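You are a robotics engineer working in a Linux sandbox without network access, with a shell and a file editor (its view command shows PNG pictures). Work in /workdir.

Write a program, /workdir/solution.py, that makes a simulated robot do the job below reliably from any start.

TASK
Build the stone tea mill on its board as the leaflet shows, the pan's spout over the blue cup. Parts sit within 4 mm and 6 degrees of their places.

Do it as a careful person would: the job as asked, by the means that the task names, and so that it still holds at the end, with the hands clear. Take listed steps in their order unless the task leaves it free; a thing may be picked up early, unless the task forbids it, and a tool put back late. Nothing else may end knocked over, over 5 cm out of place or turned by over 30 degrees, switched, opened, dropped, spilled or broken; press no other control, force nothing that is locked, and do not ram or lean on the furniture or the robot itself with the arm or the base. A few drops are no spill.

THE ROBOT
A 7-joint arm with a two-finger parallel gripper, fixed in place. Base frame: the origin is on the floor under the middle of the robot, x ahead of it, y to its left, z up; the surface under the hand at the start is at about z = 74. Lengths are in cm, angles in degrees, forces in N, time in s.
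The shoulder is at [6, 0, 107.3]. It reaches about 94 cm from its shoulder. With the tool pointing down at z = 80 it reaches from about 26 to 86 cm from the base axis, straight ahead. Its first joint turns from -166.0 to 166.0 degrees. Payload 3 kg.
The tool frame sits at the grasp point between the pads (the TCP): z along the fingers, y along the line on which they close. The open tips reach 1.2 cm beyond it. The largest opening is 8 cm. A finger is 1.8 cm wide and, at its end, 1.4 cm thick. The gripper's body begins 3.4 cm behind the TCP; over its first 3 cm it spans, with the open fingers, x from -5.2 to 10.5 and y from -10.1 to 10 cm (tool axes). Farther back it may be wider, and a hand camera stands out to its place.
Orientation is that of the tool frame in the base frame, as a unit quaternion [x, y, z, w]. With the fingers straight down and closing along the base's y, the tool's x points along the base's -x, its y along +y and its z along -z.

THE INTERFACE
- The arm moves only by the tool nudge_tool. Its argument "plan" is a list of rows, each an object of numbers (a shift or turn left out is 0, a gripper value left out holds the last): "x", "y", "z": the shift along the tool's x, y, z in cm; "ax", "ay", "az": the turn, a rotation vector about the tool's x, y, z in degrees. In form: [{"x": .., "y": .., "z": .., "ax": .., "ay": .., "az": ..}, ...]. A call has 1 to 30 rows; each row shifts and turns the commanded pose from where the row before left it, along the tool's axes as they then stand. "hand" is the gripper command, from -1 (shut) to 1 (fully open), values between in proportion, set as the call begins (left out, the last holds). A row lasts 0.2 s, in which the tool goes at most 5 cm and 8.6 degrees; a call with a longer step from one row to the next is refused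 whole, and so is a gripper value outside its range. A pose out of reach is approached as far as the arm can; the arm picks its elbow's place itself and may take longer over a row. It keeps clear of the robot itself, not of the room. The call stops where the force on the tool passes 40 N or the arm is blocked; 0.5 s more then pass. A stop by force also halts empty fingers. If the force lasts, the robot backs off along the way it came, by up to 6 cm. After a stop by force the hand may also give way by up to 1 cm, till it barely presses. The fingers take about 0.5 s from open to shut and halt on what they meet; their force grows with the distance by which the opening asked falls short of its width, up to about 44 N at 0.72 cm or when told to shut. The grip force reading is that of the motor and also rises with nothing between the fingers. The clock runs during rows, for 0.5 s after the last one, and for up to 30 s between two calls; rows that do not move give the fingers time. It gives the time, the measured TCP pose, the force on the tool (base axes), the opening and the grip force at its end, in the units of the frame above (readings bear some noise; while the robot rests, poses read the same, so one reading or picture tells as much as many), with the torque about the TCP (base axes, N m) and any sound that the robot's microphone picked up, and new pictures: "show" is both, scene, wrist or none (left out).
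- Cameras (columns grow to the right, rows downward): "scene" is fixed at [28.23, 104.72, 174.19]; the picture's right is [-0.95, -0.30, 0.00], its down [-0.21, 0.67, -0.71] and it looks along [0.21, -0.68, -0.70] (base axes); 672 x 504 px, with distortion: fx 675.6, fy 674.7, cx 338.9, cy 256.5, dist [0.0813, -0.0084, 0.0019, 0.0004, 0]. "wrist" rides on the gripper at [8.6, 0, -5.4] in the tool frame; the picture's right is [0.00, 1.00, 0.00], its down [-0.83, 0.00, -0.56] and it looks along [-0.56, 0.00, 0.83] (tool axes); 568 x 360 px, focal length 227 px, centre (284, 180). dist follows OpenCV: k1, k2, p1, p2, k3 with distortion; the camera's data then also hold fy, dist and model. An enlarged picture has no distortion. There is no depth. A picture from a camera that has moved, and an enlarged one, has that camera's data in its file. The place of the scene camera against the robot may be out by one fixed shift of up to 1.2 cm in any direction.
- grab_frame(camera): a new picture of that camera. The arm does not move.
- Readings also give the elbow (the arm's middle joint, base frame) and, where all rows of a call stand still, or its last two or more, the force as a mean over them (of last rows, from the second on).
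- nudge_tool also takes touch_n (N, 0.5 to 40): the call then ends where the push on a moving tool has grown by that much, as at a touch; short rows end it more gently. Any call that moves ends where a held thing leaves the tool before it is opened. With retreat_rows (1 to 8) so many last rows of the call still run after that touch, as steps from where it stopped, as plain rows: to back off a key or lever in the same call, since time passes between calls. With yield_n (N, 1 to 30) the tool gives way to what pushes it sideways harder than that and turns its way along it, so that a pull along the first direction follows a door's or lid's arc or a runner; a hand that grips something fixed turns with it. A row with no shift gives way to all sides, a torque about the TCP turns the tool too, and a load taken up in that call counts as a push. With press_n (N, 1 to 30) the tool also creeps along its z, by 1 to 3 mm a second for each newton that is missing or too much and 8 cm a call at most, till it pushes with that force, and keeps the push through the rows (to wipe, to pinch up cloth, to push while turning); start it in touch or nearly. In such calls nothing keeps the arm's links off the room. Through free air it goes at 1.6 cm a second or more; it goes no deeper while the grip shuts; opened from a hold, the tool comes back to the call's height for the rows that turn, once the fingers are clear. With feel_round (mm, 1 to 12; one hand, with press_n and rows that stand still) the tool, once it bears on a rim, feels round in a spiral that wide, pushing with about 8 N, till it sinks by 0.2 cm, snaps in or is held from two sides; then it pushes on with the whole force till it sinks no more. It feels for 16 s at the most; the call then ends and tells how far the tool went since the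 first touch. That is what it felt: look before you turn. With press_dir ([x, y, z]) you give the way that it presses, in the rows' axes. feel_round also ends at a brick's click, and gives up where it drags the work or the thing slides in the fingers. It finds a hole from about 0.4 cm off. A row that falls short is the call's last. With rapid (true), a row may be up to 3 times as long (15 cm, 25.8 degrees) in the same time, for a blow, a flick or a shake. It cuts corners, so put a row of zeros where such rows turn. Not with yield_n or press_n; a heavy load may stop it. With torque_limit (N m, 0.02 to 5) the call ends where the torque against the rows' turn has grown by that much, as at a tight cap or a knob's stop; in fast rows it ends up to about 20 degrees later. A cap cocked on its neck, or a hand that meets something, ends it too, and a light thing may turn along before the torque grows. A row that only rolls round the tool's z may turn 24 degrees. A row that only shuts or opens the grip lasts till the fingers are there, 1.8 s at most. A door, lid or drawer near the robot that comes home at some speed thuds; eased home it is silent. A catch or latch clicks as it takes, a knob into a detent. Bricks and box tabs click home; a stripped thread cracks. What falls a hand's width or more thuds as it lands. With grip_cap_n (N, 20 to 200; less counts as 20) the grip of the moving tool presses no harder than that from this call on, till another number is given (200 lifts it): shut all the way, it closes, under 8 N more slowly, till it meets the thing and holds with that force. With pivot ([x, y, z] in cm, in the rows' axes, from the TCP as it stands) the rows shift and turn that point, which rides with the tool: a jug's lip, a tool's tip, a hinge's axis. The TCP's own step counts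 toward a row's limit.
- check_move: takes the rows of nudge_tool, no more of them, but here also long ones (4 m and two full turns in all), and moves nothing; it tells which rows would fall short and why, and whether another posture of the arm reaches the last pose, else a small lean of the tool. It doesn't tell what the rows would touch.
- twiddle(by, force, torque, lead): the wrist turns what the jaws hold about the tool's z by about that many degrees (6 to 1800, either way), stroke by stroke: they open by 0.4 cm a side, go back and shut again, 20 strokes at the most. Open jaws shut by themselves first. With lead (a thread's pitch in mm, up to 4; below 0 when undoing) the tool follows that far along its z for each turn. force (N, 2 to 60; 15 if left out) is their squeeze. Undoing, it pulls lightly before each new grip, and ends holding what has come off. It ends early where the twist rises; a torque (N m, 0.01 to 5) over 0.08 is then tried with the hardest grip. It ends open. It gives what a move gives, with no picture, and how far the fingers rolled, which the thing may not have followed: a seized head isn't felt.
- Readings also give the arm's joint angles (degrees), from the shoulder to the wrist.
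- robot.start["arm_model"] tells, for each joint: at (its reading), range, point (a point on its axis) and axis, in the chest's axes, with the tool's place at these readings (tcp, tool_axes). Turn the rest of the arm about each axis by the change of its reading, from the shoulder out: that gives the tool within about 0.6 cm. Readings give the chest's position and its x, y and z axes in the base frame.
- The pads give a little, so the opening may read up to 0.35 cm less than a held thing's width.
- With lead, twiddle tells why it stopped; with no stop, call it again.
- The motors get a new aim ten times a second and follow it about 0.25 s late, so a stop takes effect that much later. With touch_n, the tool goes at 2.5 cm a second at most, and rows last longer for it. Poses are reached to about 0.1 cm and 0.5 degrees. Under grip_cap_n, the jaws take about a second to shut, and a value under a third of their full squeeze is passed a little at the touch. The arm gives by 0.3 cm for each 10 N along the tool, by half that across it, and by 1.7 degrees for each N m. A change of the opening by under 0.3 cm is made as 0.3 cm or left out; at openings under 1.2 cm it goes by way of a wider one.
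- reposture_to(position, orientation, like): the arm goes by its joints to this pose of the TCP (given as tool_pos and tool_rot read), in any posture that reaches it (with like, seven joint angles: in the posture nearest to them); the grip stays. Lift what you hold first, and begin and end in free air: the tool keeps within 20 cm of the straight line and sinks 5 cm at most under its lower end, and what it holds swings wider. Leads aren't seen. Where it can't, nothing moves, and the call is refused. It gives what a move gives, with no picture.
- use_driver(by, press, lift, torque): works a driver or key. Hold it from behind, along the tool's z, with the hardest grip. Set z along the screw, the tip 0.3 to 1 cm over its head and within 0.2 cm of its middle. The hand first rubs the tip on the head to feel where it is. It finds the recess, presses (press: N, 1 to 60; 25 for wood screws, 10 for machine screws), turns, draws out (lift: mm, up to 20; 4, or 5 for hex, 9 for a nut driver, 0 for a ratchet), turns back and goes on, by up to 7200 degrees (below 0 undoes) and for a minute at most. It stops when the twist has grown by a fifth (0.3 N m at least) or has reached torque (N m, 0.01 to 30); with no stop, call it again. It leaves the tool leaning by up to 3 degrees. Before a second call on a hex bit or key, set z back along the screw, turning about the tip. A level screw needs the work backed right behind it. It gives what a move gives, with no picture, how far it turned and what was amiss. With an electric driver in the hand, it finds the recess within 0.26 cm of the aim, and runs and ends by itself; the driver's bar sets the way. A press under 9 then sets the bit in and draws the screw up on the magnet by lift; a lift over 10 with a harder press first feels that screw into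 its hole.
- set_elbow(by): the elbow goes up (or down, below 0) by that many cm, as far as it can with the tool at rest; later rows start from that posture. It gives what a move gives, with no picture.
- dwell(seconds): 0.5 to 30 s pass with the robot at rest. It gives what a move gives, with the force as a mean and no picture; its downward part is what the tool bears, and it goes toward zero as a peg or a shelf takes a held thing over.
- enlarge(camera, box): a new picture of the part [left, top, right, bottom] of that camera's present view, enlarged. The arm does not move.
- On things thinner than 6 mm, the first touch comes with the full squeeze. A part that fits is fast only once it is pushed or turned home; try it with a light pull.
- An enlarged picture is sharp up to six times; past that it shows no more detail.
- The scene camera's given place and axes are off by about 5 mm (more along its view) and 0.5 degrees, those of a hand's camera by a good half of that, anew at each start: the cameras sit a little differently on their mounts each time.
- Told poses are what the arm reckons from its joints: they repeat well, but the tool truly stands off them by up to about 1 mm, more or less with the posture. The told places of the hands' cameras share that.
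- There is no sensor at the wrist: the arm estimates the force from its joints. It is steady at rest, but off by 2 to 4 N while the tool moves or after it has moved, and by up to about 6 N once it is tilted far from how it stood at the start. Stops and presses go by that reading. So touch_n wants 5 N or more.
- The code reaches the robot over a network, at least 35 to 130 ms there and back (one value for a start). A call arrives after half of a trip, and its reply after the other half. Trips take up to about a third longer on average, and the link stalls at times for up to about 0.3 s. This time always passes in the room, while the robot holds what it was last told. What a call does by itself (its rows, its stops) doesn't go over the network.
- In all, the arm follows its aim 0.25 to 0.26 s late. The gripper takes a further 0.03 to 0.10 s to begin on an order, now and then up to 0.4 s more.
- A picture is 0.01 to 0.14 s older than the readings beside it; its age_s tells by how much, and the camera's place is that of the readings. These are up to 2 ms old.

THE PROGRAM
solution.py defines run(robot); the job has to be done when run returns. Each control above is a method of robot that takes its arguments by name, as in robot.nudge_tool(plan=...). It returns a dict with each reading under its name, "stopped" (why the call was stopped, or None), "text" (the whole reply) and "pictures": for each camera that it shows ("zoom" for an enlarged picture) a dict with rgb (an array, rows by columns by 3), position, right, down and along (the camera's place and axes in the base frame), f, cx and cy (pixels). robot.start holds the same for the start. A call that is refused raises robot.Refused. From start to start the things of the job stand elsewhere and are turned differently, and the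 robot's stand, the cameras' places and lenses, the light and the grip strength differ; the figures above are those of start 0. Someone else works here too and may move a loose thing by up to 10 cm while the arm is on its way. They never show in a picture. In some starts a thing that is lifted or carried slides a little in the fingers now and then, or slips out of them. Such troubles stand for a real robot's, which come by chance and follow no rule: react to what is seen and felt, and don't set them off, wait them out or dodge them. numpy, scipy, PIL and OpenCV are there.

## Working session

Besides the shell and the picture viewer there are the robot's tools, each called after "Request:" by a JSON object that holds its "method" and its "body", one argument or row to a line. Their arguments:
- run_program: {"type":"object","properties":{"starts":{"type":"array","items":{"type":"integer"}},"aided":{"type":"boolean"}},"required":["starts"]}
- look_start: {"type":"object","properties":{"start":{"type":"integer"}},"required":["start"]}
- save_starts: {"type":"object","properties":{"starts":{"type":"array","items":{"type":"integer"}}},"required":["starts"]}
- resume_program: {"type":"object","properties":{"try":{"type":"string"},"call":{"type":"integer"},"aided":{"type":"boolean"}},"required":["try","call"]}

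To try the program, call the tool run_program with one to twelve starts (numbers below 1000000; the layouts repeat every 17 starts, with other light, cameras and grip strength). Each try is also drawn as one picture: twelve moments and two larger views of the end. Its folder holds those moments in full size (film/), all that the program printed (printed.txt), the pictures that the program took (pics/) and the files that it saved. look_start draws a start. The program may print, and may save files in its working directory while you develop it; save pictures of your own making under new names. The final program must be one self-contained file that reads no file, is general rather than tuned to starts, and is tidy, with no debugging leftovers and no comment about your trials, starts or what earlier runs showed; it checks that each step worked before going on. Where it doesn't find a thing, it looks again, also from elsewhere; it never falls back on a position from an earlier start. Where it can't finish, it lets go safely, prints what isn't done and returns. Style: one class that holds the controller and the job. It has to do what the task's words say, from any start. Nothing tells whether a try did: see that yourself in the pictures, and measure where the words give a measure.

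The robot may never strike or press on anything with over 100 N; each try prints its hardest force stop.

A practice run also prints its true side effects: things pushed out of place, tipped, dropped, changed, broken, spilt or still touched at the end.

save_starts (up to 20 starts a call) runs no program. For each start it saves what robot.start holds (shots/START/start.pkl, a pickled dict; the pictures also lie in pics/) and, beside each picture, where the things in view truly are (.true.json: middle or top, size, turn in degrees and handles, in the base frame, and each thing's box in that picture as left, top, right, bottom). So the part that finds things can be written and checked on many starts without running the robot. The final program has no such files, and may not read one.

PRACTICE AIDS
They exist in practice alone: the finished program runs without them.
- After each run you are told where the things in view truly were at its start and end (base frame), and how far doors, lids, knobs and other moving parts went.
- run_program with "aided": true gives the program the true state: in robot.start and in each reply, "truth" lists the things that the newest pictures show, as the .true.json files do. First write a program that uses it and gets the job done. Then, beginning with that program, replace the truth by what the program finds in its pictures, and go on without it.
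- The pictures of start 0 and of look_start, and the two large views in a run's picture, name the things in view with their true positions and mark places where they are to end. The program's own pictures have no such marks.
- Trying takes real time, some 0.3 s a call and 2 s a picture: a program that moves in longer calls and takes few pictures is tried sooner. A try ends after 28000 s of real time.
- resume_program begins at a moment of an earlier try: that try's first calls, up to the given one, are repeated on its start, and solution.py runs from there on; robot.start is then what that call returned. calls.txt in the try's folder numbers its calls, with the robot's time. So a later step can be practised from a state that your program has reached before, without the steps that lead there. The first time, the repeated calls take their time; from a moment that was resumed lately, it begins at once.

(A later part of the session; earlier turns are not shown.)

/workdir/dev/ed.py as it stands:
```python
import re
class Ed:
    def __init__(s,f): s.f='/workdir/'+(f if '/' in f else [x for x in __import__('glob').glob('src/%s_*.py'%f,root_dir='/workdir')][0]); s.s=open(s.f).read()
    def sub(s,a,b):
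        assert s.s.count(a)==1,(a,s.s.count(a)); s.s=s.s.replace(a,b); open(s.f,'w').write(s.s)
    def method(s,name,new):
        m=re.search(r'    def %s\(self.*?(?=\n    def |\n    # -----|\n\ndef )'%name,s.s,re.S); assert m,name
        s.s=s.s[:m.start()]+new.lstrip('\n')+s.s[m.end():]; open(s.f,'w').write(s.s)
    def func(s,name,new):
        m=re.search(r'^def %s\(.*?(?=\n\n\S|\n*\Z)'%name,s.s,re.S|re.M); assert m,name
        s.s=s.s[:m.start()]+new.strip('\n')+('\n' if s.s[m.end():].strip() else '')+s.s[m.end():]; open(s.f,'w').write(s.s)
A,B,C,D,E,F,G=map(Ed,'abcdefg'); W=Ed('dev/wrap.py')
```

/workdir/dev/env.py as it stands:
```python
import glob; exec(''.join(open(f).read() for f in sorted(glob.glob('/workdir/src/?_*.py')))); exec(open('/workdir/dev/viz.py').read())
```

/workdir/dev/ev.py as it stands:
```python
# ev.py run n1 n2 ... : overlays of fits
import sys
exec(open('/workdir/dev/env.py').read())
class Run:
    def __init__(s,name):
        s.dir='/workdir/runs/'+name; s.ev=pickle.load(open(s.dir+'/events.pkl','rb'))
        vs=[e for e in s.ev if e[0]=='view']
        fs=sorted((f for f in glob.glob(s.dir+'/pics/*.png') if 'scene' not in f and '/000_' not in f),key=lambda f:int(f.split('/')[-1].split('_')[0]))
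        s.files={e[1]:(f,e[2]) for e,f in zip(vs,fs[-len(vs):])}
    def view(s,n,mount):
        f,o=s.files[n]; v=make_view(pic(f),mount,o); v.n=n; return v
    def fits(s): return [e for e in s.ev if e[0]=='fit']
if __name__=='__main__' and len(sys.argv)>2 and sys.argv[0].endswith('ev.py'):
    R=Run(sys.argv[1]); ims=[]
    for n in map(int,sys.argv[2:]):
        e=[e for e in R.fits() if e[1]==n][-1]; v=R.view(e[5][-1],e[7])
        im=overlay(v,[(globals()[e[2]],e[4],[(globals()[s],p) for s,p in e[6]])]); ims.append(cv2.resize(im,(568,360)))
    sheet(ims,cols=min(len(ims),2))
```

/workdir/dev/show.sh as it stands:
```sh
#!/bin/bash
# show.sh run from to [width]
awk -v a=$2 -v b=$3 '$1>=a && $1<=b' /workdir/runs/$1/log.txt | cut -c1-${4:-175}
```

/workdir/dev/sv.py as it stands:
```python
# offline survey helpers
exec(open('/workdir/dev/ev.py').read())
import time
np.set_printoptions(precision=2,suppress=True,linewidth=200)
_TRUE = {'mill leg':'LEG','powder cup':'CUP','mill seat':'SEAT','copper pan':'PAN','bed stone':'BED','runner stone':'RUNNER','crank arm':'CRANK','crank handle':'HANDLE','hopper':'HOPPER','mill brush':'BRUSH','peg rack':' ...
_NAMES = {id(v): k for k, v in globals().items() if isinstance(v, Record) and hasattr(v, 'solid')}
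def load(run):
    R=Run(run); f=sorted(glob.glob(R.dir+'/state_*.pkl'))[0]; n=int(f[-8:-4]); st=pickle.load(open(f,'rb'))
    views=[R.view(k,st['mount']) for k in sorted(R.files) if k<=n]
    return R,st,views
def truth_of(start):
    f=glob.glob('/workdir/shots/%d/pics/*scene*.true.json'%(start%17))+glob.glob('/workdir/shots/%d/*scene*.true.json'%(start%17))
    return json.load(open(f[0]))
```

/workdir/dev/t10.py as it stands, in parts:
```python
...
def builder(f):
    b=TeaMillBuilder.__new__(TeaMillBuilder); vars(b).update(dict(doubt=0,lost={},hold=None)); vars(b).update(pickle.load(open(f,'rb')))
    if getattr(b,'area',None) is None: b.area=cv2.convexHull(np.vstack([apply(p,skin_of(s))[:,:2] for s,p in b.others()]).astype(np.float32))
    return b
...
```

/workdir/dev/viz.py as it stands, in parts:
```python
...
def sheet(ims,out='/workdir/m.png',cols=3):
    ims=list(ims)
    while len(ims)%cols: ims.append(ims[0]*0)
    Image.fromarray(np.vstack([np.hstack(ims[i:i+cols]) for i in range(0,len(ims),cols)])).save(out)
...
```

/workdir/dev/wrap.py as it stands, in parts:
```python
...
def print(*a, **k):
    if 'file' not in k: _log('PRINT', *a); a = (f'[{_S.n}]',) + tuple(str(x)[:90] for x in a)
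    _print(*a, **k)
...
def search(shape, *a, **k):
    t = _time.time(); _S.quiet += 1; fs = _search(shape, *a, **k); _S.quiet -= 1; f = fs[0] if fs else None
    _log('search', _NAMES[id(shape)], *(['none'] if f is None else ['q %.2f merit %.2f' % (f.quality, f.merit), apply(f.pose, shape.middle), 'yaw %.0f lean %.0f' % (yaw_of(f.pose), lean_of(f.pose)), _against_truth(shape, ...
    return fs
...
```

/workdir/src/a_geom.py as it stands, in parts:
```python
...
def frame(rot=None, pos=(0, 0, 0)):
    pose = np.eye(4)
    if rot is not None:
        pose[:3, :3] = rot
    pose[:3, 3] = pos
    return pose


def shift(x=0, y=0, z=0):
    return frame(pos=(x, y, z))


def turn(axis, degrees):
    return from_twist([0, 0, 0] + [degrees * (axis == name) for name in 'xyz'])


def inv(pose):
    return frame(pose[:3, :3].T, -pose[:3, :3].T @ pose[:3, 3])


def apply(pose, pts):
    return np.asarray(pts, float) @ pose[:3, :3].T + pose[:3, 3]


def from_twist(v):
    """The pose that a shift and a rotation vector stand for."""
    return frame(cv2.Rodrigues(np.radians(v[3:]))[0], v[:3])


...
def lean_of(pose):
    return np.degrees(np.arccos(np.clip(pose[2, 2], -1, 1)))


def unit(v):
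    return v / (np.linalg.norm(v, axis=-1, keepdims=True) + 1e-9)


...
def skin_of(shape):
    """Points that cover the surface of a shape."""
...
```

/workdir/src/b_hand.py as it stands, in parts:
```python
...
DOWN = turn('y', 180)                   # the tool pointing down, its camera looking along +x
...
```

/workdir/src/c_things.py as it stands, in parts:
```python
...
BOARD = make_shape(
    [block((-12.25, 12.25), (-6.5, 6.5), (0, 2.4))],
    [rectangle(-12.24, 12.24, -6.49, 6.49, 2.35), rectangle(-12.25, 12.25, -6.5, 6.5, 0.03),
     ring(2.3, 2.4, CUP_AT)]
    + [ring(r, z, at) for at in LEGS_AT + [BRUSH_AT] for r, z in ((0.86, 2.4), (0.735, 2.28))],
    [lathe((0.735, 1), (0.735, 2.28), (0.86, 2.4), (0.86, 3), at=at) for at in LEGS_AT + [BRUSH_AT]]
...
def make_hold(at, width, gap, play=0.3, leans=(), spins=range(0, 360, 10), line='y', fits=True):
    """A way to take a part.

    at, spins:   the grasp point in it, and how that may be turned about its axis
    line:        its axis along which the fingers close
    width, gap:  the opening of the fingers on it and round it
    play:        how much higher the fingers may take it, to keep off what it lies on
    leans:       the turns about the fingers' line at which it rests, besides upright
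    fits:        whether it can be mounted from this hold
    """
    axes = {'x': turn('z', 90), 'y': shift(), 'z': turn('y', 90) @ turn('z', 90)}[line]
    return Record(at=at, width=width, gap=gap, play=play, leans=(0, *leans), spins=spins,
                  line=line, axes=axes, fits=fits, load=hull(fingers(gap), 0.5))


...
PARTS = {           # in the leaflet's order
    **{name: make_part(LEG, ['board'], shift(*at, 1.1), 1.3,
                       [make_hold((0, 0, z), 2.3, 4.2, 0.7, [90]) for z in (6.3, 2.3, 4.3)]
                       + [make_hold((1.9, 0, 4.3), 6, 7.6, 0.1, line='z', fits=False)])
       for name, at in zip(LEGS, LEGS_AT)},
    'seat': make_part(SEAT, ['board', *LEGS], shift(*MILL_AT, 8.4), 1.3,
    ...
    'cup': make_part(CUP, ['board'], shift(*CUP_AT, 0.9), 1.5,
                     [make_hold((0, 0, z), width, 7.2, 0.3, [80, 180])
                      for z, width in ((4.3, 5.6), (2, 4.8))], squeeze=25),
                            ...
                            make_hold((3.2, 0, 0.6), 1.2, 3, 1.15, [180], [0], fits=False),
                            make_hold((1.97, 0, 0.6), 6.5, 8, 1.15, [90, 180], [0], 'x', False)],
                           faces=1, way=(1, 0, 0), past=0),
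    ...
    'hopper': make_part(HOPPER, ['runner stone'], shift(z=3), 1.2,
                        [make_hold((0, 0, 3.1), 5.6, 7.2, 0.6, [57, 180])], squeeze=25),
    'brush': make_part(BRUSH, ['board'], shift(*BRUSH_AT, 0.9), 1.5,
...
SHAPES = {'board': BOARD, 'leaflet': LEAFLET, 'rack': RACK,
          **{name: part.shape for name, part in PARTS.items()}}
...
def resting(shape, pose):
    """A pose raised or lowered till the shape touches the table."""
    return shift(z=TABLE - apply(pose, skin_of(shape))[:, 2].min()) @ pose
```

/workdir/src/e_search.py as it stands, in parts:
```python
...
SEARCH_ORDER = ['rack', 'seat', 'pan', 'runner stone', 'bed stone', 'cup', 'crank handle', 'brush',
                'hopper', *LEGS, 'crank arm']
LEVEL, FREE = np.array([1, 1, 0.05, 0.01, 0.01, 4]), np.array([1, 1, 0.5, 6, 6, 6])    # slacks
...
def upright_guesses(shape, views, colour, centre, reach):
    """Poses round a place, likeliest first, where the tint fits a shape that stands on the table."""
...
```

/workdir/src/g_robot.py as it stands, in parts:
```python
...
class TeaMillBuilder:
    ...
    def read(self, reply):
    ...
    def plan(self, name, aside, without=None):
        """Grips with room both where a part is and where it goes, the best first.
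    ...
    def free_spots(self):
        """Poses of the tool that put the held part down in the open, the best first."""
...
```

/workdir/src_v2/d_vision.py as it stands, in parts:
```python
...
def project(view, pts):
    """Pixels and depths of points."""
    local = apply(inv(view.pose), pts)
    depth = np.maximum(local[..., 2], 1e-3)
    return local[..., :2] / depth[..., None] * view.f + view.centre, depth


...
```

```bash
cd /workdir && python - <<'E'
import json
for t in json.load(open('shots/12/pics/000_scene.true.json'))[:3] if isinstance(json.load(open('shots/12/pics/000_scene.true.json')),list) else json.load(open('shots/12/pics/000_scene.true.json')).items(): print(t)
E
ls runs | tr '\n' ' '; cat runs/023_start29/printed.txt | tail -5; for r in runs/01[5-9]_* runs/02[03]_*; do echo -n "$(basename $r):$(ls $r/state_* 2>/dev/null| head -1 | grep -o '[0-9]*.pkl') "; done
```

```text
('time_s', 0.0)
('things', [{'name': 'mill leg', 'centre': [37.6, 51.8, 78.3], 'size': [2.3, 2.3, 8.6], 'yaw': 155.0, 'tilt': 0, 'foot_top_z': [74.0, 82.6], 'box': [437, 225, 453, 265]}, {'name': 'mill leg', 'centre': [33.5, 46.8, 78.3], 'size': [2.3, 2.3, 8.6], 'yaw': 62.0, 'tilt': 0, 'foot_top_z': [74.0, 82.6], 'box': [408, 234, 423, 274]}, {'name': 'mill leg', 'centre': [28.9, 44.8, 78.3], 'size': [2.3, 2.3, 8.6], 'yaw': 166.0, 'tilt': 0, 'foot_top_z': [74.0, 82.6], 'box': [381, 234, 396, 274]}, {'name': 'mill leg', 'centre': [39.4, 28.8, 78.3], 'size': [2.3, 2.3, 8.6], 'yaw': 29.0, 'tilt': 0, 'foot_top_z': [74.0, 82.6], 'box': [406, 308, 425, 352]}, {'name': 'powder cup', 'centre': [-6.3, 55.8, 76.5], 'size': [5.6, 5.5, 5.1], 'yaw': -20.0, 'tilt': 0, 'foot_top_z': [74.0, 79.1], 'box': [244, 175, 269, 205]}, {'name': 'mill seat', 'centre': [25.4, 57.2, 75.8], 'size': [11.2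, 11.2, 3.6], 'yaw': -107.0, 'tilt': 0, 'foot_top_z': [74.0, 77.6], 'box': [355, 206, 430, 255]}, {'name': 'copper pan', 'centre': [6.8, 67.2, 75.1], 'size': [16.6, 13.6, 2.2], 'yaw': 68.0, 'tilt': 0, 'foot_top_z': [74.0, 76.2], 'box': [298, 168, 361, 208]}, {'name': 'bed stone', 'centre': [-15.1, 71.8, 76.9], 'size': [9.0, 9.0, 5.7], 'yaw': 6.0, 'tilt': 0, 'foot_top_z': [74.0, 79.7], 'box': [243, 139, 280, 171]}, {'name': 'runner stone', 'centre': [52.8, 32.1, 76.1], 'size': [9.0, 9.0, 4.2], 'yaw': -37.0, 'tilt': 0, 'foot_top_z': [74.0, 78.2], 'box': [472, 323, 540, 386]}, {'name': 'crank arm', 'centre': [33.1, 33.6, 74.6], 'size': [6.5, 2.2, 1.2], 'yaw': 111.0, 'tilt': 0, 'foot_top_z': [74.0, 75.2], 'box': [381, 299, 394, 331]}, {'name': 'crank handle', 'centre': [39.9, 39.4, 76.8], 'size': [1.9, 1.9, 5.6], 'yaw': 8.0, 'tilt': 0, 'foot_top_z': [74.0, 79.6], 'box': [431, 281, 444, 309]}, {'name': 'hopper', 'centre': [44.1, 23.4, 75.8], 'size': [5.6, 5.6, 3.6], 'yaw': -56.0, 'tilt': 0, 'foot_top_z': [74.0, 77.6], 'box': [415, 354, 454, 392]}, {'name': 'mill brush', 'centre': [40.9, 7.8, 79.7], 'size': [2.4, 2.4, 10.3], 'yaw': -42.0, 'tilt': 0, 'foot_top_z': [74.6, 84.9], 'box': [367, 410, 389, 464]}, {'name': 'mill board', 'centre': [16.4, 43.7, 75.2], 'size': [24.5, 13.0, 2.4], 'yaw': -45.0, 'tilt': 0, 'foot_top_z': [74.0, 76.4], 'box': [277, 209, 381, 307]}])
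009_start0 009_start1 010_start11 010_start12 010_start14 010_start16 010_start2 010_start3 010_start4 010_start6 010_start7 010_start9 011_start0 012_start0 013_start2 014_start0 015_start1 015_start2 015_start3 015_start4 015_start5 015_start6 015_start7 015_start8 016_start1 016_start10 016_start11 016_start12 016_start13 016_start14 016_start15 016_start16 016_start3 016_start5 016_start8 016_start9 017_start1 017_start11 017_start14 017_start16 017_start3 017_start4 017_start6 017_start7 019_start3 020_start0 020_start14 020_start16 020_start2 020_start4 020_start5 020_start8 020_start9 023_start26 023_start27 023_start29 023_start30 023_start31 023_start32 024_start29 [612] leg 3: the leg 3 is not where it was
[637] leg 3: the leg 3 is not where it was
[662] leg 3: the leg 3 is not where it was
[687] leg 3: the leg 3 is not where it was
[707] Not done: gave up on leg 3. Not mounted: leg 3, leg 4, seat, cup, pan, bed stone, runner s
015_start1:075.pkl 015_start2:075.pkl 015_start3:075.pkl 015_start4:075.pkl 015_start5:075.pkl 015_start6:075.pkl 015_start7:075.pkl 015_start8:075.pkl 016_start1: 016_start10: 016_start11:075.pkl 016_start12: 016_start13: 016_start14:075.pkl 016_start15:075.pkl 016_start16:075.pkl 016_start3:075.pkl 016_start5:075.pkl 016_start8:075.pkl 016_start9: 017_start1:0074.pkl 017_start11:0074.pkl 017_start14:0074.pkl 017_start16:0074.pkl 017_start3:0074.pkl 017_start4:0074.pkl 017_start6:0074.pkl 017_start7:0074.pkl 019_start3:0074.pkl 020_start0:0074.pkl 020_start14:0074.pkl 020_start16:0074.pkl 020_start2:0074.pkl 020_start4:0074.pkl 020_start5:0074.pkl 020_start8:0074.pkl 020_start9:0074.pkl 023_start26:0074.pkl 023_start27:0074.pkl 023_start29:0074.pkl 023_start30:0074.pkl 023_start31:0074.pkl 023_start32:0070.pkl 
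```

```bash
cd /workdir && cat > dev/t14.py <<'E'
# replay the survey's searches: best true and best false fit of each
exec(open('/workdir/dev/sv.py').read())
cv2.setNumThreads(1)
for run in sys.argv[1:]:
    R,st,views=load(run); start=int(run.split('start')[1]); T=truth_of(start); T=sum((v for v in T.values() if isinstance(v,list)),[])
    P={n:st['poses'][n] for n in ('board','leaflet') if n in st['poses']}; mid=apply(P['board'],BOARD.middle); out=[]
    for name in SEARCH_ORDER:
        sh=SHAPES[name]; others=[(SHAPES[n],p) for n,p in P.items()]
        fs=search(sh,upright_guesses(sh,views,st['colour'],mid,65),views,st['colour'],LEVEL*(1,1,10 if sh.round else 1,1,1,1),others)
        tr=[np.array(t['centre']) for t in T if _TRUE.get(t['name'])==_NAMES[id(sh)]] or [apply(st['poses'][name],sh.middle)]
        for f in fs:
            f.true=min(np.linalg.norm(apply(f.pose,sh.middle)-c) for c in tr)<0.6
            f.off=min(np.linalg.norm(apply(f.pose,sh.middle)-c) for c in tr)
        good=[f for f in fs if f.true]
        if good: P[name]=good[0].pose
        out.append((name,[(f.merit,f.quality,f.count,f.off) for f in fs]))
    pickle.dump(out,open('/workdir/dev/sv_%s.pkl'%run,'wb')); print(run,flush=True)
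E
L=$(for r in runs/01[5-9]_* runs/02[03]_*; do ls $r/state_* >/dev/null 2>&1 && basename $r; done | sort -r)
echo $L | wc -w
export OMP_NUM_THREADS=1 OPENBLAS_NUM_THREADS=1
sed -i 's/n=int(f\[-8:-4\])/n=int(f.split("_")[-1][:-4])/' dev/sv.py
(echo $L | xargs -n 3 -P 2 python dev/t14.py > dev/t14.out 2>&1 &) ; sleep 5; dev/show.sh 023_start32 0 2000 170 | grep -v fit0 | grep -E "work_on|PRINT|INJECT|mounted|bottom|search HOPPER" | tail -42 | head -24
```

```text
38
543  work_on crank handle t=651
566  work_on hopper t=680
578    INJECT drop hopper row 14 of 27
581    bottom at 11.3 inland 21.5
581  PRINT hopper: it slipped out of the fingers
601    search HOPPER q 0.54 merit 0.32 [36.28 56.8  75.96] yaw 16 lean 171 | vs truth [0.18 0.1  0.16] tilt 180 5s
613    search HOPPER q 0.75 merit 0.43 [36.12 56.69 75.93] yaw 5 lean 180 | vs truth [ 0.02 -0.01  0.13] tilt 180 3s
613   mounted 11 lost []
613  work_on hopper t=733
613  PRINT hopper: no grip is within reach
633   mounted 11 lost []
633  work_on hopper t=752
633  PRINT hopper: no grip is within reach
654   mounted 11 lost []
654  work_on hopper t=775
654  PRINT hopper: no grip is within reach
675   mounted 11 lost []
675  work_on hopper t=797
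675  PRINT hopper: no grip is within reach
696   mounted 11 lost []
696  work_on hopper t=820
696  PRINT hopper: no grip is within reach
717   mounted 11 lost []
717  work_on hopper t=842
```

View /workdir/runs/023_start32/film.png

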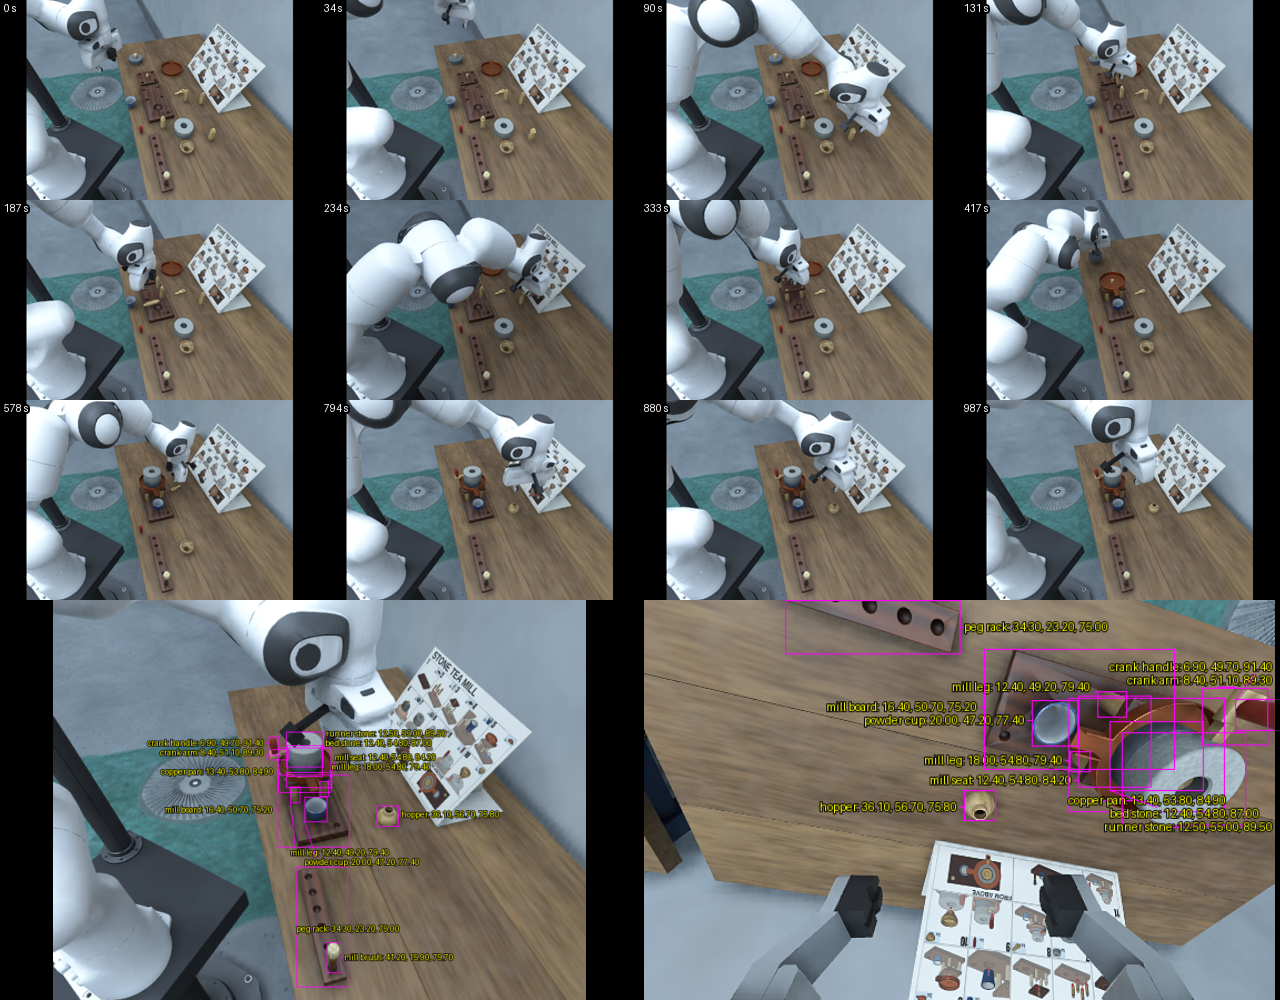

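```bash
cd /workdir && cat dev/t10.py; cat dev/t14.out
```

```text
exec(open('/workdir/dev/env.py').read())
import sys
def builder(f):
    b=TeaMillBuilder.__new__(TeaMillBuilder); vars(b).update(dict(doubt=0,lost={},hold=None)); vars(b).update(pickle.load(open(f,'rb')))
    if getattr(b,'area',None) is None: b.area=cv2.convexHull(np.vstack([apply(p,skin_of(s))[:,:2] for s,p in b.others()]).astype(np.float32))
    return b
if __name__=='__main__' and sys.argv[0].endswith('t10.py'):
  for run in sys.argv[1:]:
    fs=sorted(glob.glob(f'/workdir/runs/{run}/state_*.pkl')); area=builder(fs[0]).area
    for f in fs:
        b=builder(f); b.area=area
        if b.held: continue
        name=next(n for n in PARTS if n not in b.mounted); t=time.time(); pile=b.in_the_way(name); P=b.plan(name,False); t1=time.time()
        if not P: print(f[-7:],name,'NONE'); continue
        p=P[0]; b.held,b.hold,b.grip,b.tool,b.opening=name,p.hold,inv(p.grip),shift(z=3)@p.tool,p.hold.width
        r=b.route(shift(z=3)@p.end) if p.end is not None else []; t2=time.time(); sp=b.free_spots()
        print(f[-7:],name,pile,len(P),'cost %.1f'%p.cost,p.hold.at,to_polar(p.tool).round(0),None if p.end is None else to_polar(p.end).round(0),'rows',len(r),'spots',len(sp),'%.1f %.1f %.1f s'%(t1-t,t2-t1,time.time()-t2))
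```

```bash
cd /workdir && cat > dev/t15.py <<'E'
# dead ends of the planner: every part in every resting pose, in the open
exec(open('/workdir/dev/t10.py').read().split("if __name__")[0])
import time
np.set_printoptions(precision=1,suppress=True,linewidth=200)
fs=sorted(glob.glob('/workdir/runs/023_start32/state_*.pkl'))
REST={'leg 1':[90],'cup':[80,180],'crank arm':['x90','x-90','x180'],'crank handle':[87],'hopper':[57,180],'brush':[87],'bed stone':[90],'runner stone':[90,180]}
SETTLE={'cup':lambda l:0 if l<35 else 180 if l>140 else 80,'hopper':lambda l:0 if l<35 else 180 if l>118 else 57}
rng=np.random.default_rng(1)
for name in sys.argv[1:] or REST:
    f=next(f for f in fs if next(n for n in PARTS if n not in builder(f).mounted)==name and name in builder(f).poses)
    for lean in REST[name]:
      for trial in range(3):
        b=builder(f); sh=SHAPES[name]
        for n in list(b.poses):
            if n in PARTS and n not in b.mounted and n!=name: del b.poses[n]
        rot=turn('x',float(lean[1:])) if isinstance(lean,str) else turn('y',lean)
        at=[(36,50),(38,35),(-8,68)][trial]
        b.poses[name]=resting(sh,shift(*at)@turn('z',rng.uniform(0,360))@rot@shift(*-sh.middle)); story=[]
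        for step in range(6):
            P=b.plan(name,False)
            if not P: story.append('DEAD'); break
            p=P[0]; story.append('lean %.0f pitch %.0f'%(lean_of(b.poses[name]),lean_of(p.tool@DOWN)))
            if p.end is not None: story.append('HOME'); break
            b.held,b.hold,b.grip,b.tool,b.opening=name,p.hold,inv(p.grip),shift(z=3)@p.tool,p.hold.width
            sp=b.free_spots(); b.held=None
            if not sp: story.append('NOSPOT'); break
            pose=sp[0]@b.grip; story.append('-> %.0f'%lean_of(pose))
            if name in SETTLE:
                ax=unit(np.cross((0,0,1),pose[:3,2])); d=SETTLE[name](lean_of(pose))-lean_of(pose)
                pose=frame(from_twist([0,0,0,*ax*d])[:3,:3]@pose[:3,:3],pose[:3,3])
            b.poses[name]=resting(sh,pose)
        print(name,lean,at,*story,sep=' | ',flush=True)
E
time python dev/t15.py cup hopper 'crank arm'
```

```text
cup | 80 | (36, 50) | lean 80 pitch 20 | HOME
cup | 80 | (38, 35) | lean 80 pitch 50 | HOME
cup | 80 | (-8, 68) | lean 80 pitch 20 | HOME
cup | 180 | (36, 50) | lean 180 pitch 0 | -> 180 | lean 180 pitch 0 | -> 180 | lean 180 pitch 0 | -> 180 | lean 180 pitch 0 | -> 180 | lean 180 pitch 0 | -> 180 | lean 180 pitch 0 | -> 180
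cup | 180 | (38, 35) | lean 180 pitch 0 | -> 180 | lean 180 pitch 0 | -> 180 | lean 180 pitch 0 | -> 180 | lean 180 pitch 0 | -> 180 | lean 180 pitch 0 | -> 180 | lean 180 pitch 0 | -> 180
cup | 180 | (-8, 68) | lean 180 pitch 0 | -> 180 | lean 180 pitch 0 | -> 180 | lean 180 pitch 0 | -> 180 | lean 180 pitch 0 | -> 180 | lean 180 pitch 0 | -> 180 | lean 180 pitch 0 | -> 180
hopper | 57 | (36, 50) | lean 57 pitch 3 | HOME
hopper | 57 | (38, 35) | lean 57 pitch 37 | HOME
hopper | 57 | (-8, 68) | lean 57 pitch 47 | HOME
hopper | 180 | (36, 50) | DEAD
hopper | 180 | (38, 35) | DEAD
hopper | 180 | (-8, 68) | DEAD
crank arm | x90 | (36, 50) | lean 90 pitch 0 | -> 90 | lean 90 pitch 0 | -> 90 | lean 90 pitch 0 | -> 90 | lean 90 pitch 0 | -> 90 | lean 90 pitch 0 | -> 90 | lean 90 pitch 0 | -> 90
crank arm | x90 | (38, 35) | lean 90 pitch 0 | -> 90 | lean 90 pitch 0 | -> 90 | lean 90 pitch 0 | -> 90 | lean 90 pitch 0 | -> 90 | lean 90 pitch 0 | -> 90 | lean 90 pitch 0 | -> 90
crank arm | x90 | (-8, 68) | lean 90 pitch 0 | -> 90 | lean 90 pitch 0 | -> 90 | lean 90 pitch 0 | -> 90 | lean 90 pitch 0 | -> 90 | lean 90 pitch 0 | -> 90 | lean 90 pitch 0 | -> 90
crank arm | x-90 | (36, 50) | lean 90 pitch 0 | -> 90 | lean 90 pitch 0 | -> 90 | lean 90 pitch 0 | -> 90 | lean 90 pitch 0 | -> 90 | lean 90 pitch 0 | -> 90 | lean 90 pitch 0 | -> 90
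crank arm | x-90 | (38, 35) | lean 90 pitch 0 | -> 90 | lean 90 pitch 0 | -> 90 | lean 90 pitch 0 | -> 90 | lean 90 pitch 0 | -> 90 | lean 90 pitch 0 | -> 90 | lean 90 pitch 0 | -> 90
crank arm | x-90 | (-8, 68) | lean 90 pitch 0 | -> 90 | lean 90 pitch 0 | -> 90 | lean 90 pitch 0 | -> 90 | lean 90 pitch 0 | -> 90 | lean 90 pitch 0 | -> 90 | lean 90 pitch 0 | -> 90
crank arm | x180 | (36, 50) | lean 180 pitch 0 | -> 180 | lean 180 pitch 0 | -> 180 | lean 180 pitch 0 | -> 180 | lean 180 pitch 0 | -> 180 | lean 180 pitch 0 | -> 180 | lean 180 pitch 0 | -> 180
crank arm | x180 | (38, 35) | lean 180 pitch 0 | -> 180 | lean 180 pitch 0 | -> 180 | lean 180 pitch 0 | -> 180 | lean 180 pitch 0 | -> 180 | lean 180 pitch 0 | -> 180 | lean 180 pitch 0 | -> 180
crank arm | x180 | (-8, 68) | lean 180 pitch 0 | -> 180 | lean 180 pitch 0 | -> 180 | lean 180 pitch 0 | -> 180 | lean 180 pitch 0 | -> 180 | lean 180 pitch 0 | -> 180 | lean 180 pitch 0 | -> 180
real	0m53.535s
user	0m35.453s
sys	0m1.596s
```

```bash
cd /workdir && python - <<'E'
exec(open('dev/ed.py').read())
C.sub("make_hold((0, 0, z), width, 7.2, 0.3, [80, 180])","make_hold((0, 0, z), width, 7.2, 0.3, [80, 110, 180])")
C.sub("make_hold((0, 0, 3.1), 5.6, 7.2, 0.6, [57, 180])","make_hold((0, 0, 3.1), 5.6, 7.2, 1.1, [57, 110, 180])")
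C.sub("""make_hold((1.97, 0, 0.6), 6.5, 8, 1.15, [90, 180], [0], 'x', False)],""","""make_hold((1.97, 0, 0.6), 6.5, 8, 1.15, [30, 90, 110, 180], [0], 'x',
                                      fits=False)],""")
C.sub("leans:       the turns about the fingers' line at which it rests, besides upright","leans:       the turns about the fingers' line at which it may be let go, to rest or tip on")
E
sed -i "s/^SETTLE={/SETTLE={'crank arm':lambda l:0 if l<55 else 180 if l>118 else 90,/" dev/t15.py;  time python dev/t15.py cup hopper 'crank arm'; cat dev/t14.out; grep -h "CRANK" runs/023_start*/log.txt | grep search | grep -v "^ 7[04]"
```

```text
cup | 80 | (36, 50) | lean 80 pitch 20 | HOME
cup | 80 | (38, 35) | lean 80 pitch 50 | HOME
cup | 80 | (-8, 68) | lean 80 pitch 20 | HOME
cup | 180 | (36, 50) | lean 180 pitch 30 | -> 110 | lean 80 pitch 40 | HOME
cup | 180 | (38, 35) | lean 180 pitch 0 | -> 110 | lean 80 pitch 40 | HOME
cup | 180 | (-8, 68) | lean 180 pitch 0 | -> 110 | lean 80 pitch 40 | HOME
hopper | 57 | (36, 50) | lean 57 pitch 3 | HOME
hopper | 57 | (38, 35) | lean 57 pitch 37 | HOME
hopper | 57 | (-8, 68) | lean 57 pitch 47 | HOME
hopper | 180 | (36, 50) | lean 180 pitch 10 | -> 110 | lean 57 pitch 37 | HOME
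hopper | 180 | (38, 35) | lean 180 pitch 10 | -> 110 | lean 57 pitch 3 | HOME
hopper | 180 | (-8, 68) | lean 180 pitch 10 | -> 110 | lean 57 pitch 13 | HOME
crank arm | x90 | (36, 50) | lean 90 pitch 40 | -> 30 | lean 0 pitch 0 | HOME
crank arm | x90 | (38, 35) | lean 90 pitch 10 | -> 30 | lean 0 pitch 0 | HOME
crank arm | x90 | (-8, 68) | lean 90 pitch 10 | -> 30 | lean 0 pitch 10 | HOME
crank arm | x-90 | (36, 50) | lean 90 pitch 10 | -> 30 | lean 0 pitch 0 | HOME
crank arm | x-90 | (38, 35) | lean 90 pitch 10 | -> 30 | lean 0 pitch 0 | HOME
crank arm | x-90 | (-8, 68) | lean 90 pitch 50 | -> 30 | lean 0 pitch 10 | HOME
crank arm | x180 | (36, 50) | lean 180 pitch 20 | -> 110 | lean 90 pitch 10 | -> 30 | lean 0 pitch 0 | HOME
crank arm | x180 | (38, 35) | lean 180 pitch 50 | -> 110 | lean 90 pitch 40 | -> 30 | lean 0 pitch 0 | HOME
crank arm | x180 | (-8, 68) | lean 180 pitch 50 | -> 110 | lean 90 pitch 50 | -> 30 | lean 0 pitch 0 | HOME
023_start32
023_start29
023_start31
023_start27
377    search CRANK q 0.71 merit 0.59 [55.77 27.66 74.63] yaw -5 lean 4 | vs truth [-0.03  0.06  0.03] yaw -0.1 tilt 0 5s
389    search CRANK q 0.74 merit 0.62 [55.75 27.62 74.54] yaw -5 lean 1 | vs truth [-0.05  0.02 -0.06] yaw 0.0 tilt 0 3s
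449    search CRANK q 0.67 merit 0.46 [41.59 34.22 74.78] yaw -45 lean 15 | vs truth [-0.21 -0.08  0.18] yaw -0.4 tilt 0 6s
461    search CRANK q 0.73 merit 0.57 [41.69 34.29 74.69] yaw -45 lean 1 | vs truth [-0.11 -0.01  0.09] yaw 0.1 tilt 0 3s
470    search CRANK q 0.77 merit 0.49 [25.91 49.64 74.67] yaw -166 lean 2 | vs truth [ 0.01 -0.06  0.07] yaw 0.5 tilt 180 4s
482    search CRANK q 0.79 merit 0.62 [25.91 49.7  74.6 ] yaw -166 lean 1 | vs truth [ 0.01  0.   -0.  ] yaw 0.1 tilt 180 5s
234    search CRANK q 0.71 merit 0.59 [46.96 44.03 74.64] yaw -35 lean 3 | vs truth [ 0.16 -0.17  0.04] yaw 0.0 tilt 0 4s
246    search CRANK q 0.79 merit 0.65 [46.96 44.06 74.62] yaw -35 lean 1 | vs truth [ 0.16 -0.14  0.02] yaw 0.2 tilt 0 2s
459    search CRANK q 0.70 merit 0.55 [21.1  66.26 74.66] yaw 66 lean 4 | vs truth [-0.   -0.04  0.06] yaw -0.2 tilt 180 5s
471    search CRANK q 0.79 merit 0.63 [21.13 66.23 74.64] yaw 66 lean 1 | vs truth [ 0.03 -0.07  0.04] yaw -0.2 tilt 180 3s
real	0m22.804s
user	0m14.779s
sys	0m0.687s
```

```bash
cd /workdir && grep -l "CRANK.*tilt 180" runs/023_start*/log.txt; grep -h VERDICT runs/023_start*/log.txt; for r in 023_start27 023_start26 023_start30 023_start31; do echo $r; grep -E "fit CRANK" runs/$r/log.txt | tail -12 | cut -c1-130; done
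```

```text
runs/023_start30/log.txt
runs/023_start32/log.txt
631  VERDICT 13 max 0.31 ['handle 0.31 y0 t2']
636  VERDICT 13 max 0.23 ['leg 0.11 y0 t180']
709  VERDICT 13 max 45.33 ['leg 28.55 y0 t0', 'powder 30.69 y0 t0', 'seat 18.17 y0 t0', 'copper 23.66 y113 t0', 'runner 45.33 y98 t0', 'arm 30.44 y-114 t0', 'handle 36.04 y0 t0', 'hopper 43.19 y0 t0', 'brush 11.27 y0 t0', 'bed 37.93 y0 t0', 'leg 11.32 y0 t90']
781  VERDICT 13 max 0.23 ['arm 0.15 y-1 t178']
710  VERDICT 13 max 0.28 ['handle 0.28 y0 t2', 'leg 0.07 y0 t180', 'leg 0.08 y0 t180']
846  VERDICT 13 max 34.11 ['runner 0.29 y-1 t0', 'arm 0.23 y-2 t178', 'handle 0.33 y0 t2', 'hopper 28.94 y0 t180', 'brush 34.11 y0 t0', 'leg 0.04 y0 t180']
023_start27
472    fit CRANK q 0.86 n 106 moved 0.13/0.1 lean 0.0 | vs truth [-0.09 -0.02 -0.01] yaw -0.3 tilt 0
475    fit CRANK q 0.80 n 103 moved 0.04/0.0 lean 0.0 | vs truth [-0.08  0.01  0.03] yaw -0.3 tilt 0
478   fit CRANK q 0.71 n 103 moved 0.07/0.3 lean 0.3 | vs truth [-0.09  0.    0.03] yaw -0.2 tilt 0
481    fit CRANK q 0.65 n 103 moved 0.02/0.8 lean 0.9 | vs truth [0.05 0.06 0.09] yaw -0.5 tilt 1
485    fit CRANK q 0.75 n 103 moved 0.06/0.7 lean 0.5 | vs truth [ 0.09  0.03 -0.01] yaw 0.5 tilt 0
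490   fit CRANK q 0.85 n 56 moved 0.08/1.4 lean 1.3 | vs truth [0.09 0.05 0.06] yaw 0.3 tilt 2
537   fit CRANK q 0.57 n 553 moved 0.28/2.2 lean 3.0 | vs truth [-0.1  -0.02  0.  ] yaw 0.5 tilt 2
556    fit CRANK q 0.74 n 100 moved 0.21/1.3 lean 2.1 | vs truth [ 0.1  -0.05  0.03] yaw 0.5 tilt 2
633    fit CRANK q 0.40 n 578 moved 0.24/1.3 lean 2.0 | vs truth [-0.08 -0.04 -0.  ] yaw 0.2 tilt 2
023_start26
425   fit CRANK q 0.84 n 103 moved 0.05/0.2 lean 0.3 | vs truth [-0.14  0.06  0.03] yaw -0.4 tilt 0
449    fit CRANK q 0.50 n 976 moved 0.12/1.8 lean 13.1 | vs truth [-0.22  0.    0.27] yaw -0.3 tilt 0
461    fit CRANK q 0.61 n 716 moved 0.01/0.2 lean 1.2 | vs truth [-0.11 -0.01  0.07] yaw 0.1 tilt 0
461   fit CRANK q 0.53 n 974 moved 0.13/2.3 lean 2.3 | vs truth [-0.14  0.01  0.12] yaw -0.2 tilt 0
466    fit CRANK q 0.65 n 99 moved 0.06/0.2 lean 0.0 | vs truth [-0.15  0.05  0.01] yaw 0.0 tilt 0
469    fit CRANK q 0.65 n 89 moved 0.09/0.4 lean 0.0 | vs truth [-0.09 -0.02 -0.01] yaw -0.4 tilt 0
472   fit CRANK q 0.74 n 91 moved 0.16/0.7 lean 0.8 | vs truth [ 0.04 -0.12 -0.06] yaw -0.3 tilt 0
478    fit CRANK q 0.62 n 87 moved 0.09/1.0 lean 0.8 | vs truth [ 0.01 -0.02  0.04] yaw -1.3 tilt 1
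482    fit CRANK q 0.64 n 80 moved 0.11/0.9 lean 0.2 | vs truth [ 0.14 -0.05  0.  ] yaw -0.4 tilt 1
487   fit CRANK q 0.80 n 75 moved 0.25/2.0 lean 1.7 | vs truth [-0.11  0.02  0.05] yaw 0.0 tilt 2
505    fit CRANK q 0.72 n 100 moved 0.03/1.1 lean 2.6 | vs truth [-0.13  0.02  0.05] yaw 0.1 tilt 2
629    fit CRANK q 0.40 n 596 moved 0.16/1.4 lean 2.5 | vs truth [-0.21  0.06 -0.03] yaw -0.3 tilt 2
023_start30
470    fit CRANK q 0.72 n 864 moved 0.01/0.3 lean 1.3 | vs truth [ 0.01 -0.06  0.06] yaw 0.5 tilt 180
482    fit CRANK q 0.71 n 683 moved 0.02/1.4 lean 0.6 | vs truth [ 0.02 -0.01  0.  ] yaw 0.4 tilt 180
482   fit CRANK q 0.72 n 862 moved 0.08/1.2 lean 1.2 | vs truth [ 0.01 -0.06  0.06] yaw 0.5 tilt 180
488    fit CRANK q 0.86 n 101 moved 0.08/0.0 lean 0.0 | vs truth [0.   0.01 0.01] yaw 0.5 tilt 180
491    fit CRANK q 0.71 n 96 moved 0.20/0.0 lean 0.0 | vs truth [-0.19 -0.04 -0.01] yaw 0.5 tilt 180
494   fit CRANK q 0.75 n 97 moved 0.10/0.7 lean 0.5 | vs truth [-0.1  -0.02  0.04] yaw 0.0 tilt 180
497    fit CRANK q 0.72 n 97 moved 0.04/0.2 lean 0.2 | vs truth [ 0.12  0.07 -0.08] yaw -0.3 tilt 179
501    fit CRANK q 0.71 n 97 moved 0.04/0.1 lean 0.2 | vs truth [ 0.1   0.13 -0.02] yaw -0.3 tilt 179
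507   fit CRANK q 0.81 n 77 moved 0.22/1.7 lean 1.7 | vs truth [ 0.01 -0.03 -0.  ] yaw -0.1 tilt 178
570    fit CRANK q 0.76 n 99 moved 0.27/0.5 lean 2.1 | vs truth [ 0.17 -0.09  0.02] yaw -0.4 tilt 178
746    fit CRANK q 0.45 n 596 moved 0.34/2.4 lean 2.6 | vs truth [-0.03 -0.07 -0.01] yaw 0.0 tilt 178
779    fit CRANK q 0.48 n 568 moved 0.15/0.7 lean 2.3 | vs truth [ 0.01 -0.01  0.  ] yaw 1.0 tilt 178
023_start31
492   fit CRANK q 0.65 n 112 moved 0.02/0.5 lean 0.2 | vs truth [ 0.05 -0.06  0.04] yaw -0.2 tilt 0
495    fit CRANK q 0.72 n 112 moved 0.06/0.5 lean 0.5 | vs truth [ 0.03 -0.07  0.  ] yaw -0.5 tilt 0
499    fit CRANK q 0.78 n 124 moved 0.05/0.7 lean 0.4 | vs truth [ 0.1  -0.06 -0.03] yaw -0.5 tilt 0
504    fit CRANK q 0.76 n 106 moved 0.05/0.1 lean 0.0 | vs truth [ 0.13 -0.01  0.01] yaw -0.4 tilt 0
507    fit CRANK q 0.69 n 103 moved 0.05/0.0 lean 0.0 | vs truth [ 0.09 -0.04  0.01] yaw -0.4 tilt 0
510   fit CRANK q 0.60 n 94 moved 0.16/0.4 lean 0.5 | vs truth [ 0.19 -0.02 -0.06] yaw -0.5 tilt 0
513    fit CRANK q 0.70 n 93 moved 0.04/0.5 lean 0.5 | vs truth [ 0.15 -0.02 -0.  ] yaw 0.0 tilt 1
517    fit CRANK q 0.72 n 94 moved 0.09/0.1 lean 0.3 | vs truth [ 0.07 -0.07  0.05] yaw 0.0 tilt 0
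522   fit CRANK q 0.83 n 80 moved 0.12/1.4 lean 1.3 | vs truth [ 0.06 -0.1   0.11] yaw -0.6 tilt 2
569   fit CRANK q 0.63 n 587 moved 0.18/1.3 lean 2.5 | vs truth [ 0.15 -0.02  0.03] yaw -0.6 tilt 2
584    fit CRANK q 0.75 n 73 moved 0.11/0.4 lean 2.8 | vs truth [ 0.18 -0.12 -0.  ] yaw -0.4 tilt 2
707    fit CRANK q 0.47 n 578 moved 0.18/0.9 lean 2.3 | vs truth [ 0.14 -0.05  0.02] yaw 0.1 tilt 2
```

```bash
cd /workdir && cat > dev/crop.py <<'E'
# crop.py run:n ... : enlarged crops round the last fit at those calls
exec(open('/workdir/dev/ev.py').read().split("if __name__")[0])
ims=[]
for a in sys.argv[1:]:
    run,n=a.split(':'); R=Run(run); e=[e for e in R.fits() if e[1]==int(n)][-1]; v=R.view(e[5][-1],e[7]); sh=globals()[e[2]]
    px=project(v,apply(e[4],skin_of(sh)))[0]; c=(px.min(0)+px.max(0))/2; h=(px.max(0)-px.min(0)).max()/2+8
    im=cv2.imread(R.files[e[5][-1]][0])[...,::-1]; s=190/h
    im=cv2.warpAffine(im,np.array([[s,0,190-s*c[0]],[0,s,190-s*c[1]]]),(380,380),flags=cv2.INTER_CUBIC); cv2.putText(im,a[4:],(5,20),0,.6,(255,255,0),2); ims.append(im)
sheet(ims,cols=min(3,len(ims)))
E
python dev/crop.py 023_start30:488 023_start30:491 023_start30:507 023_start27:472 023_start27:475 023_start31:522
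```

```text
(no output)
```

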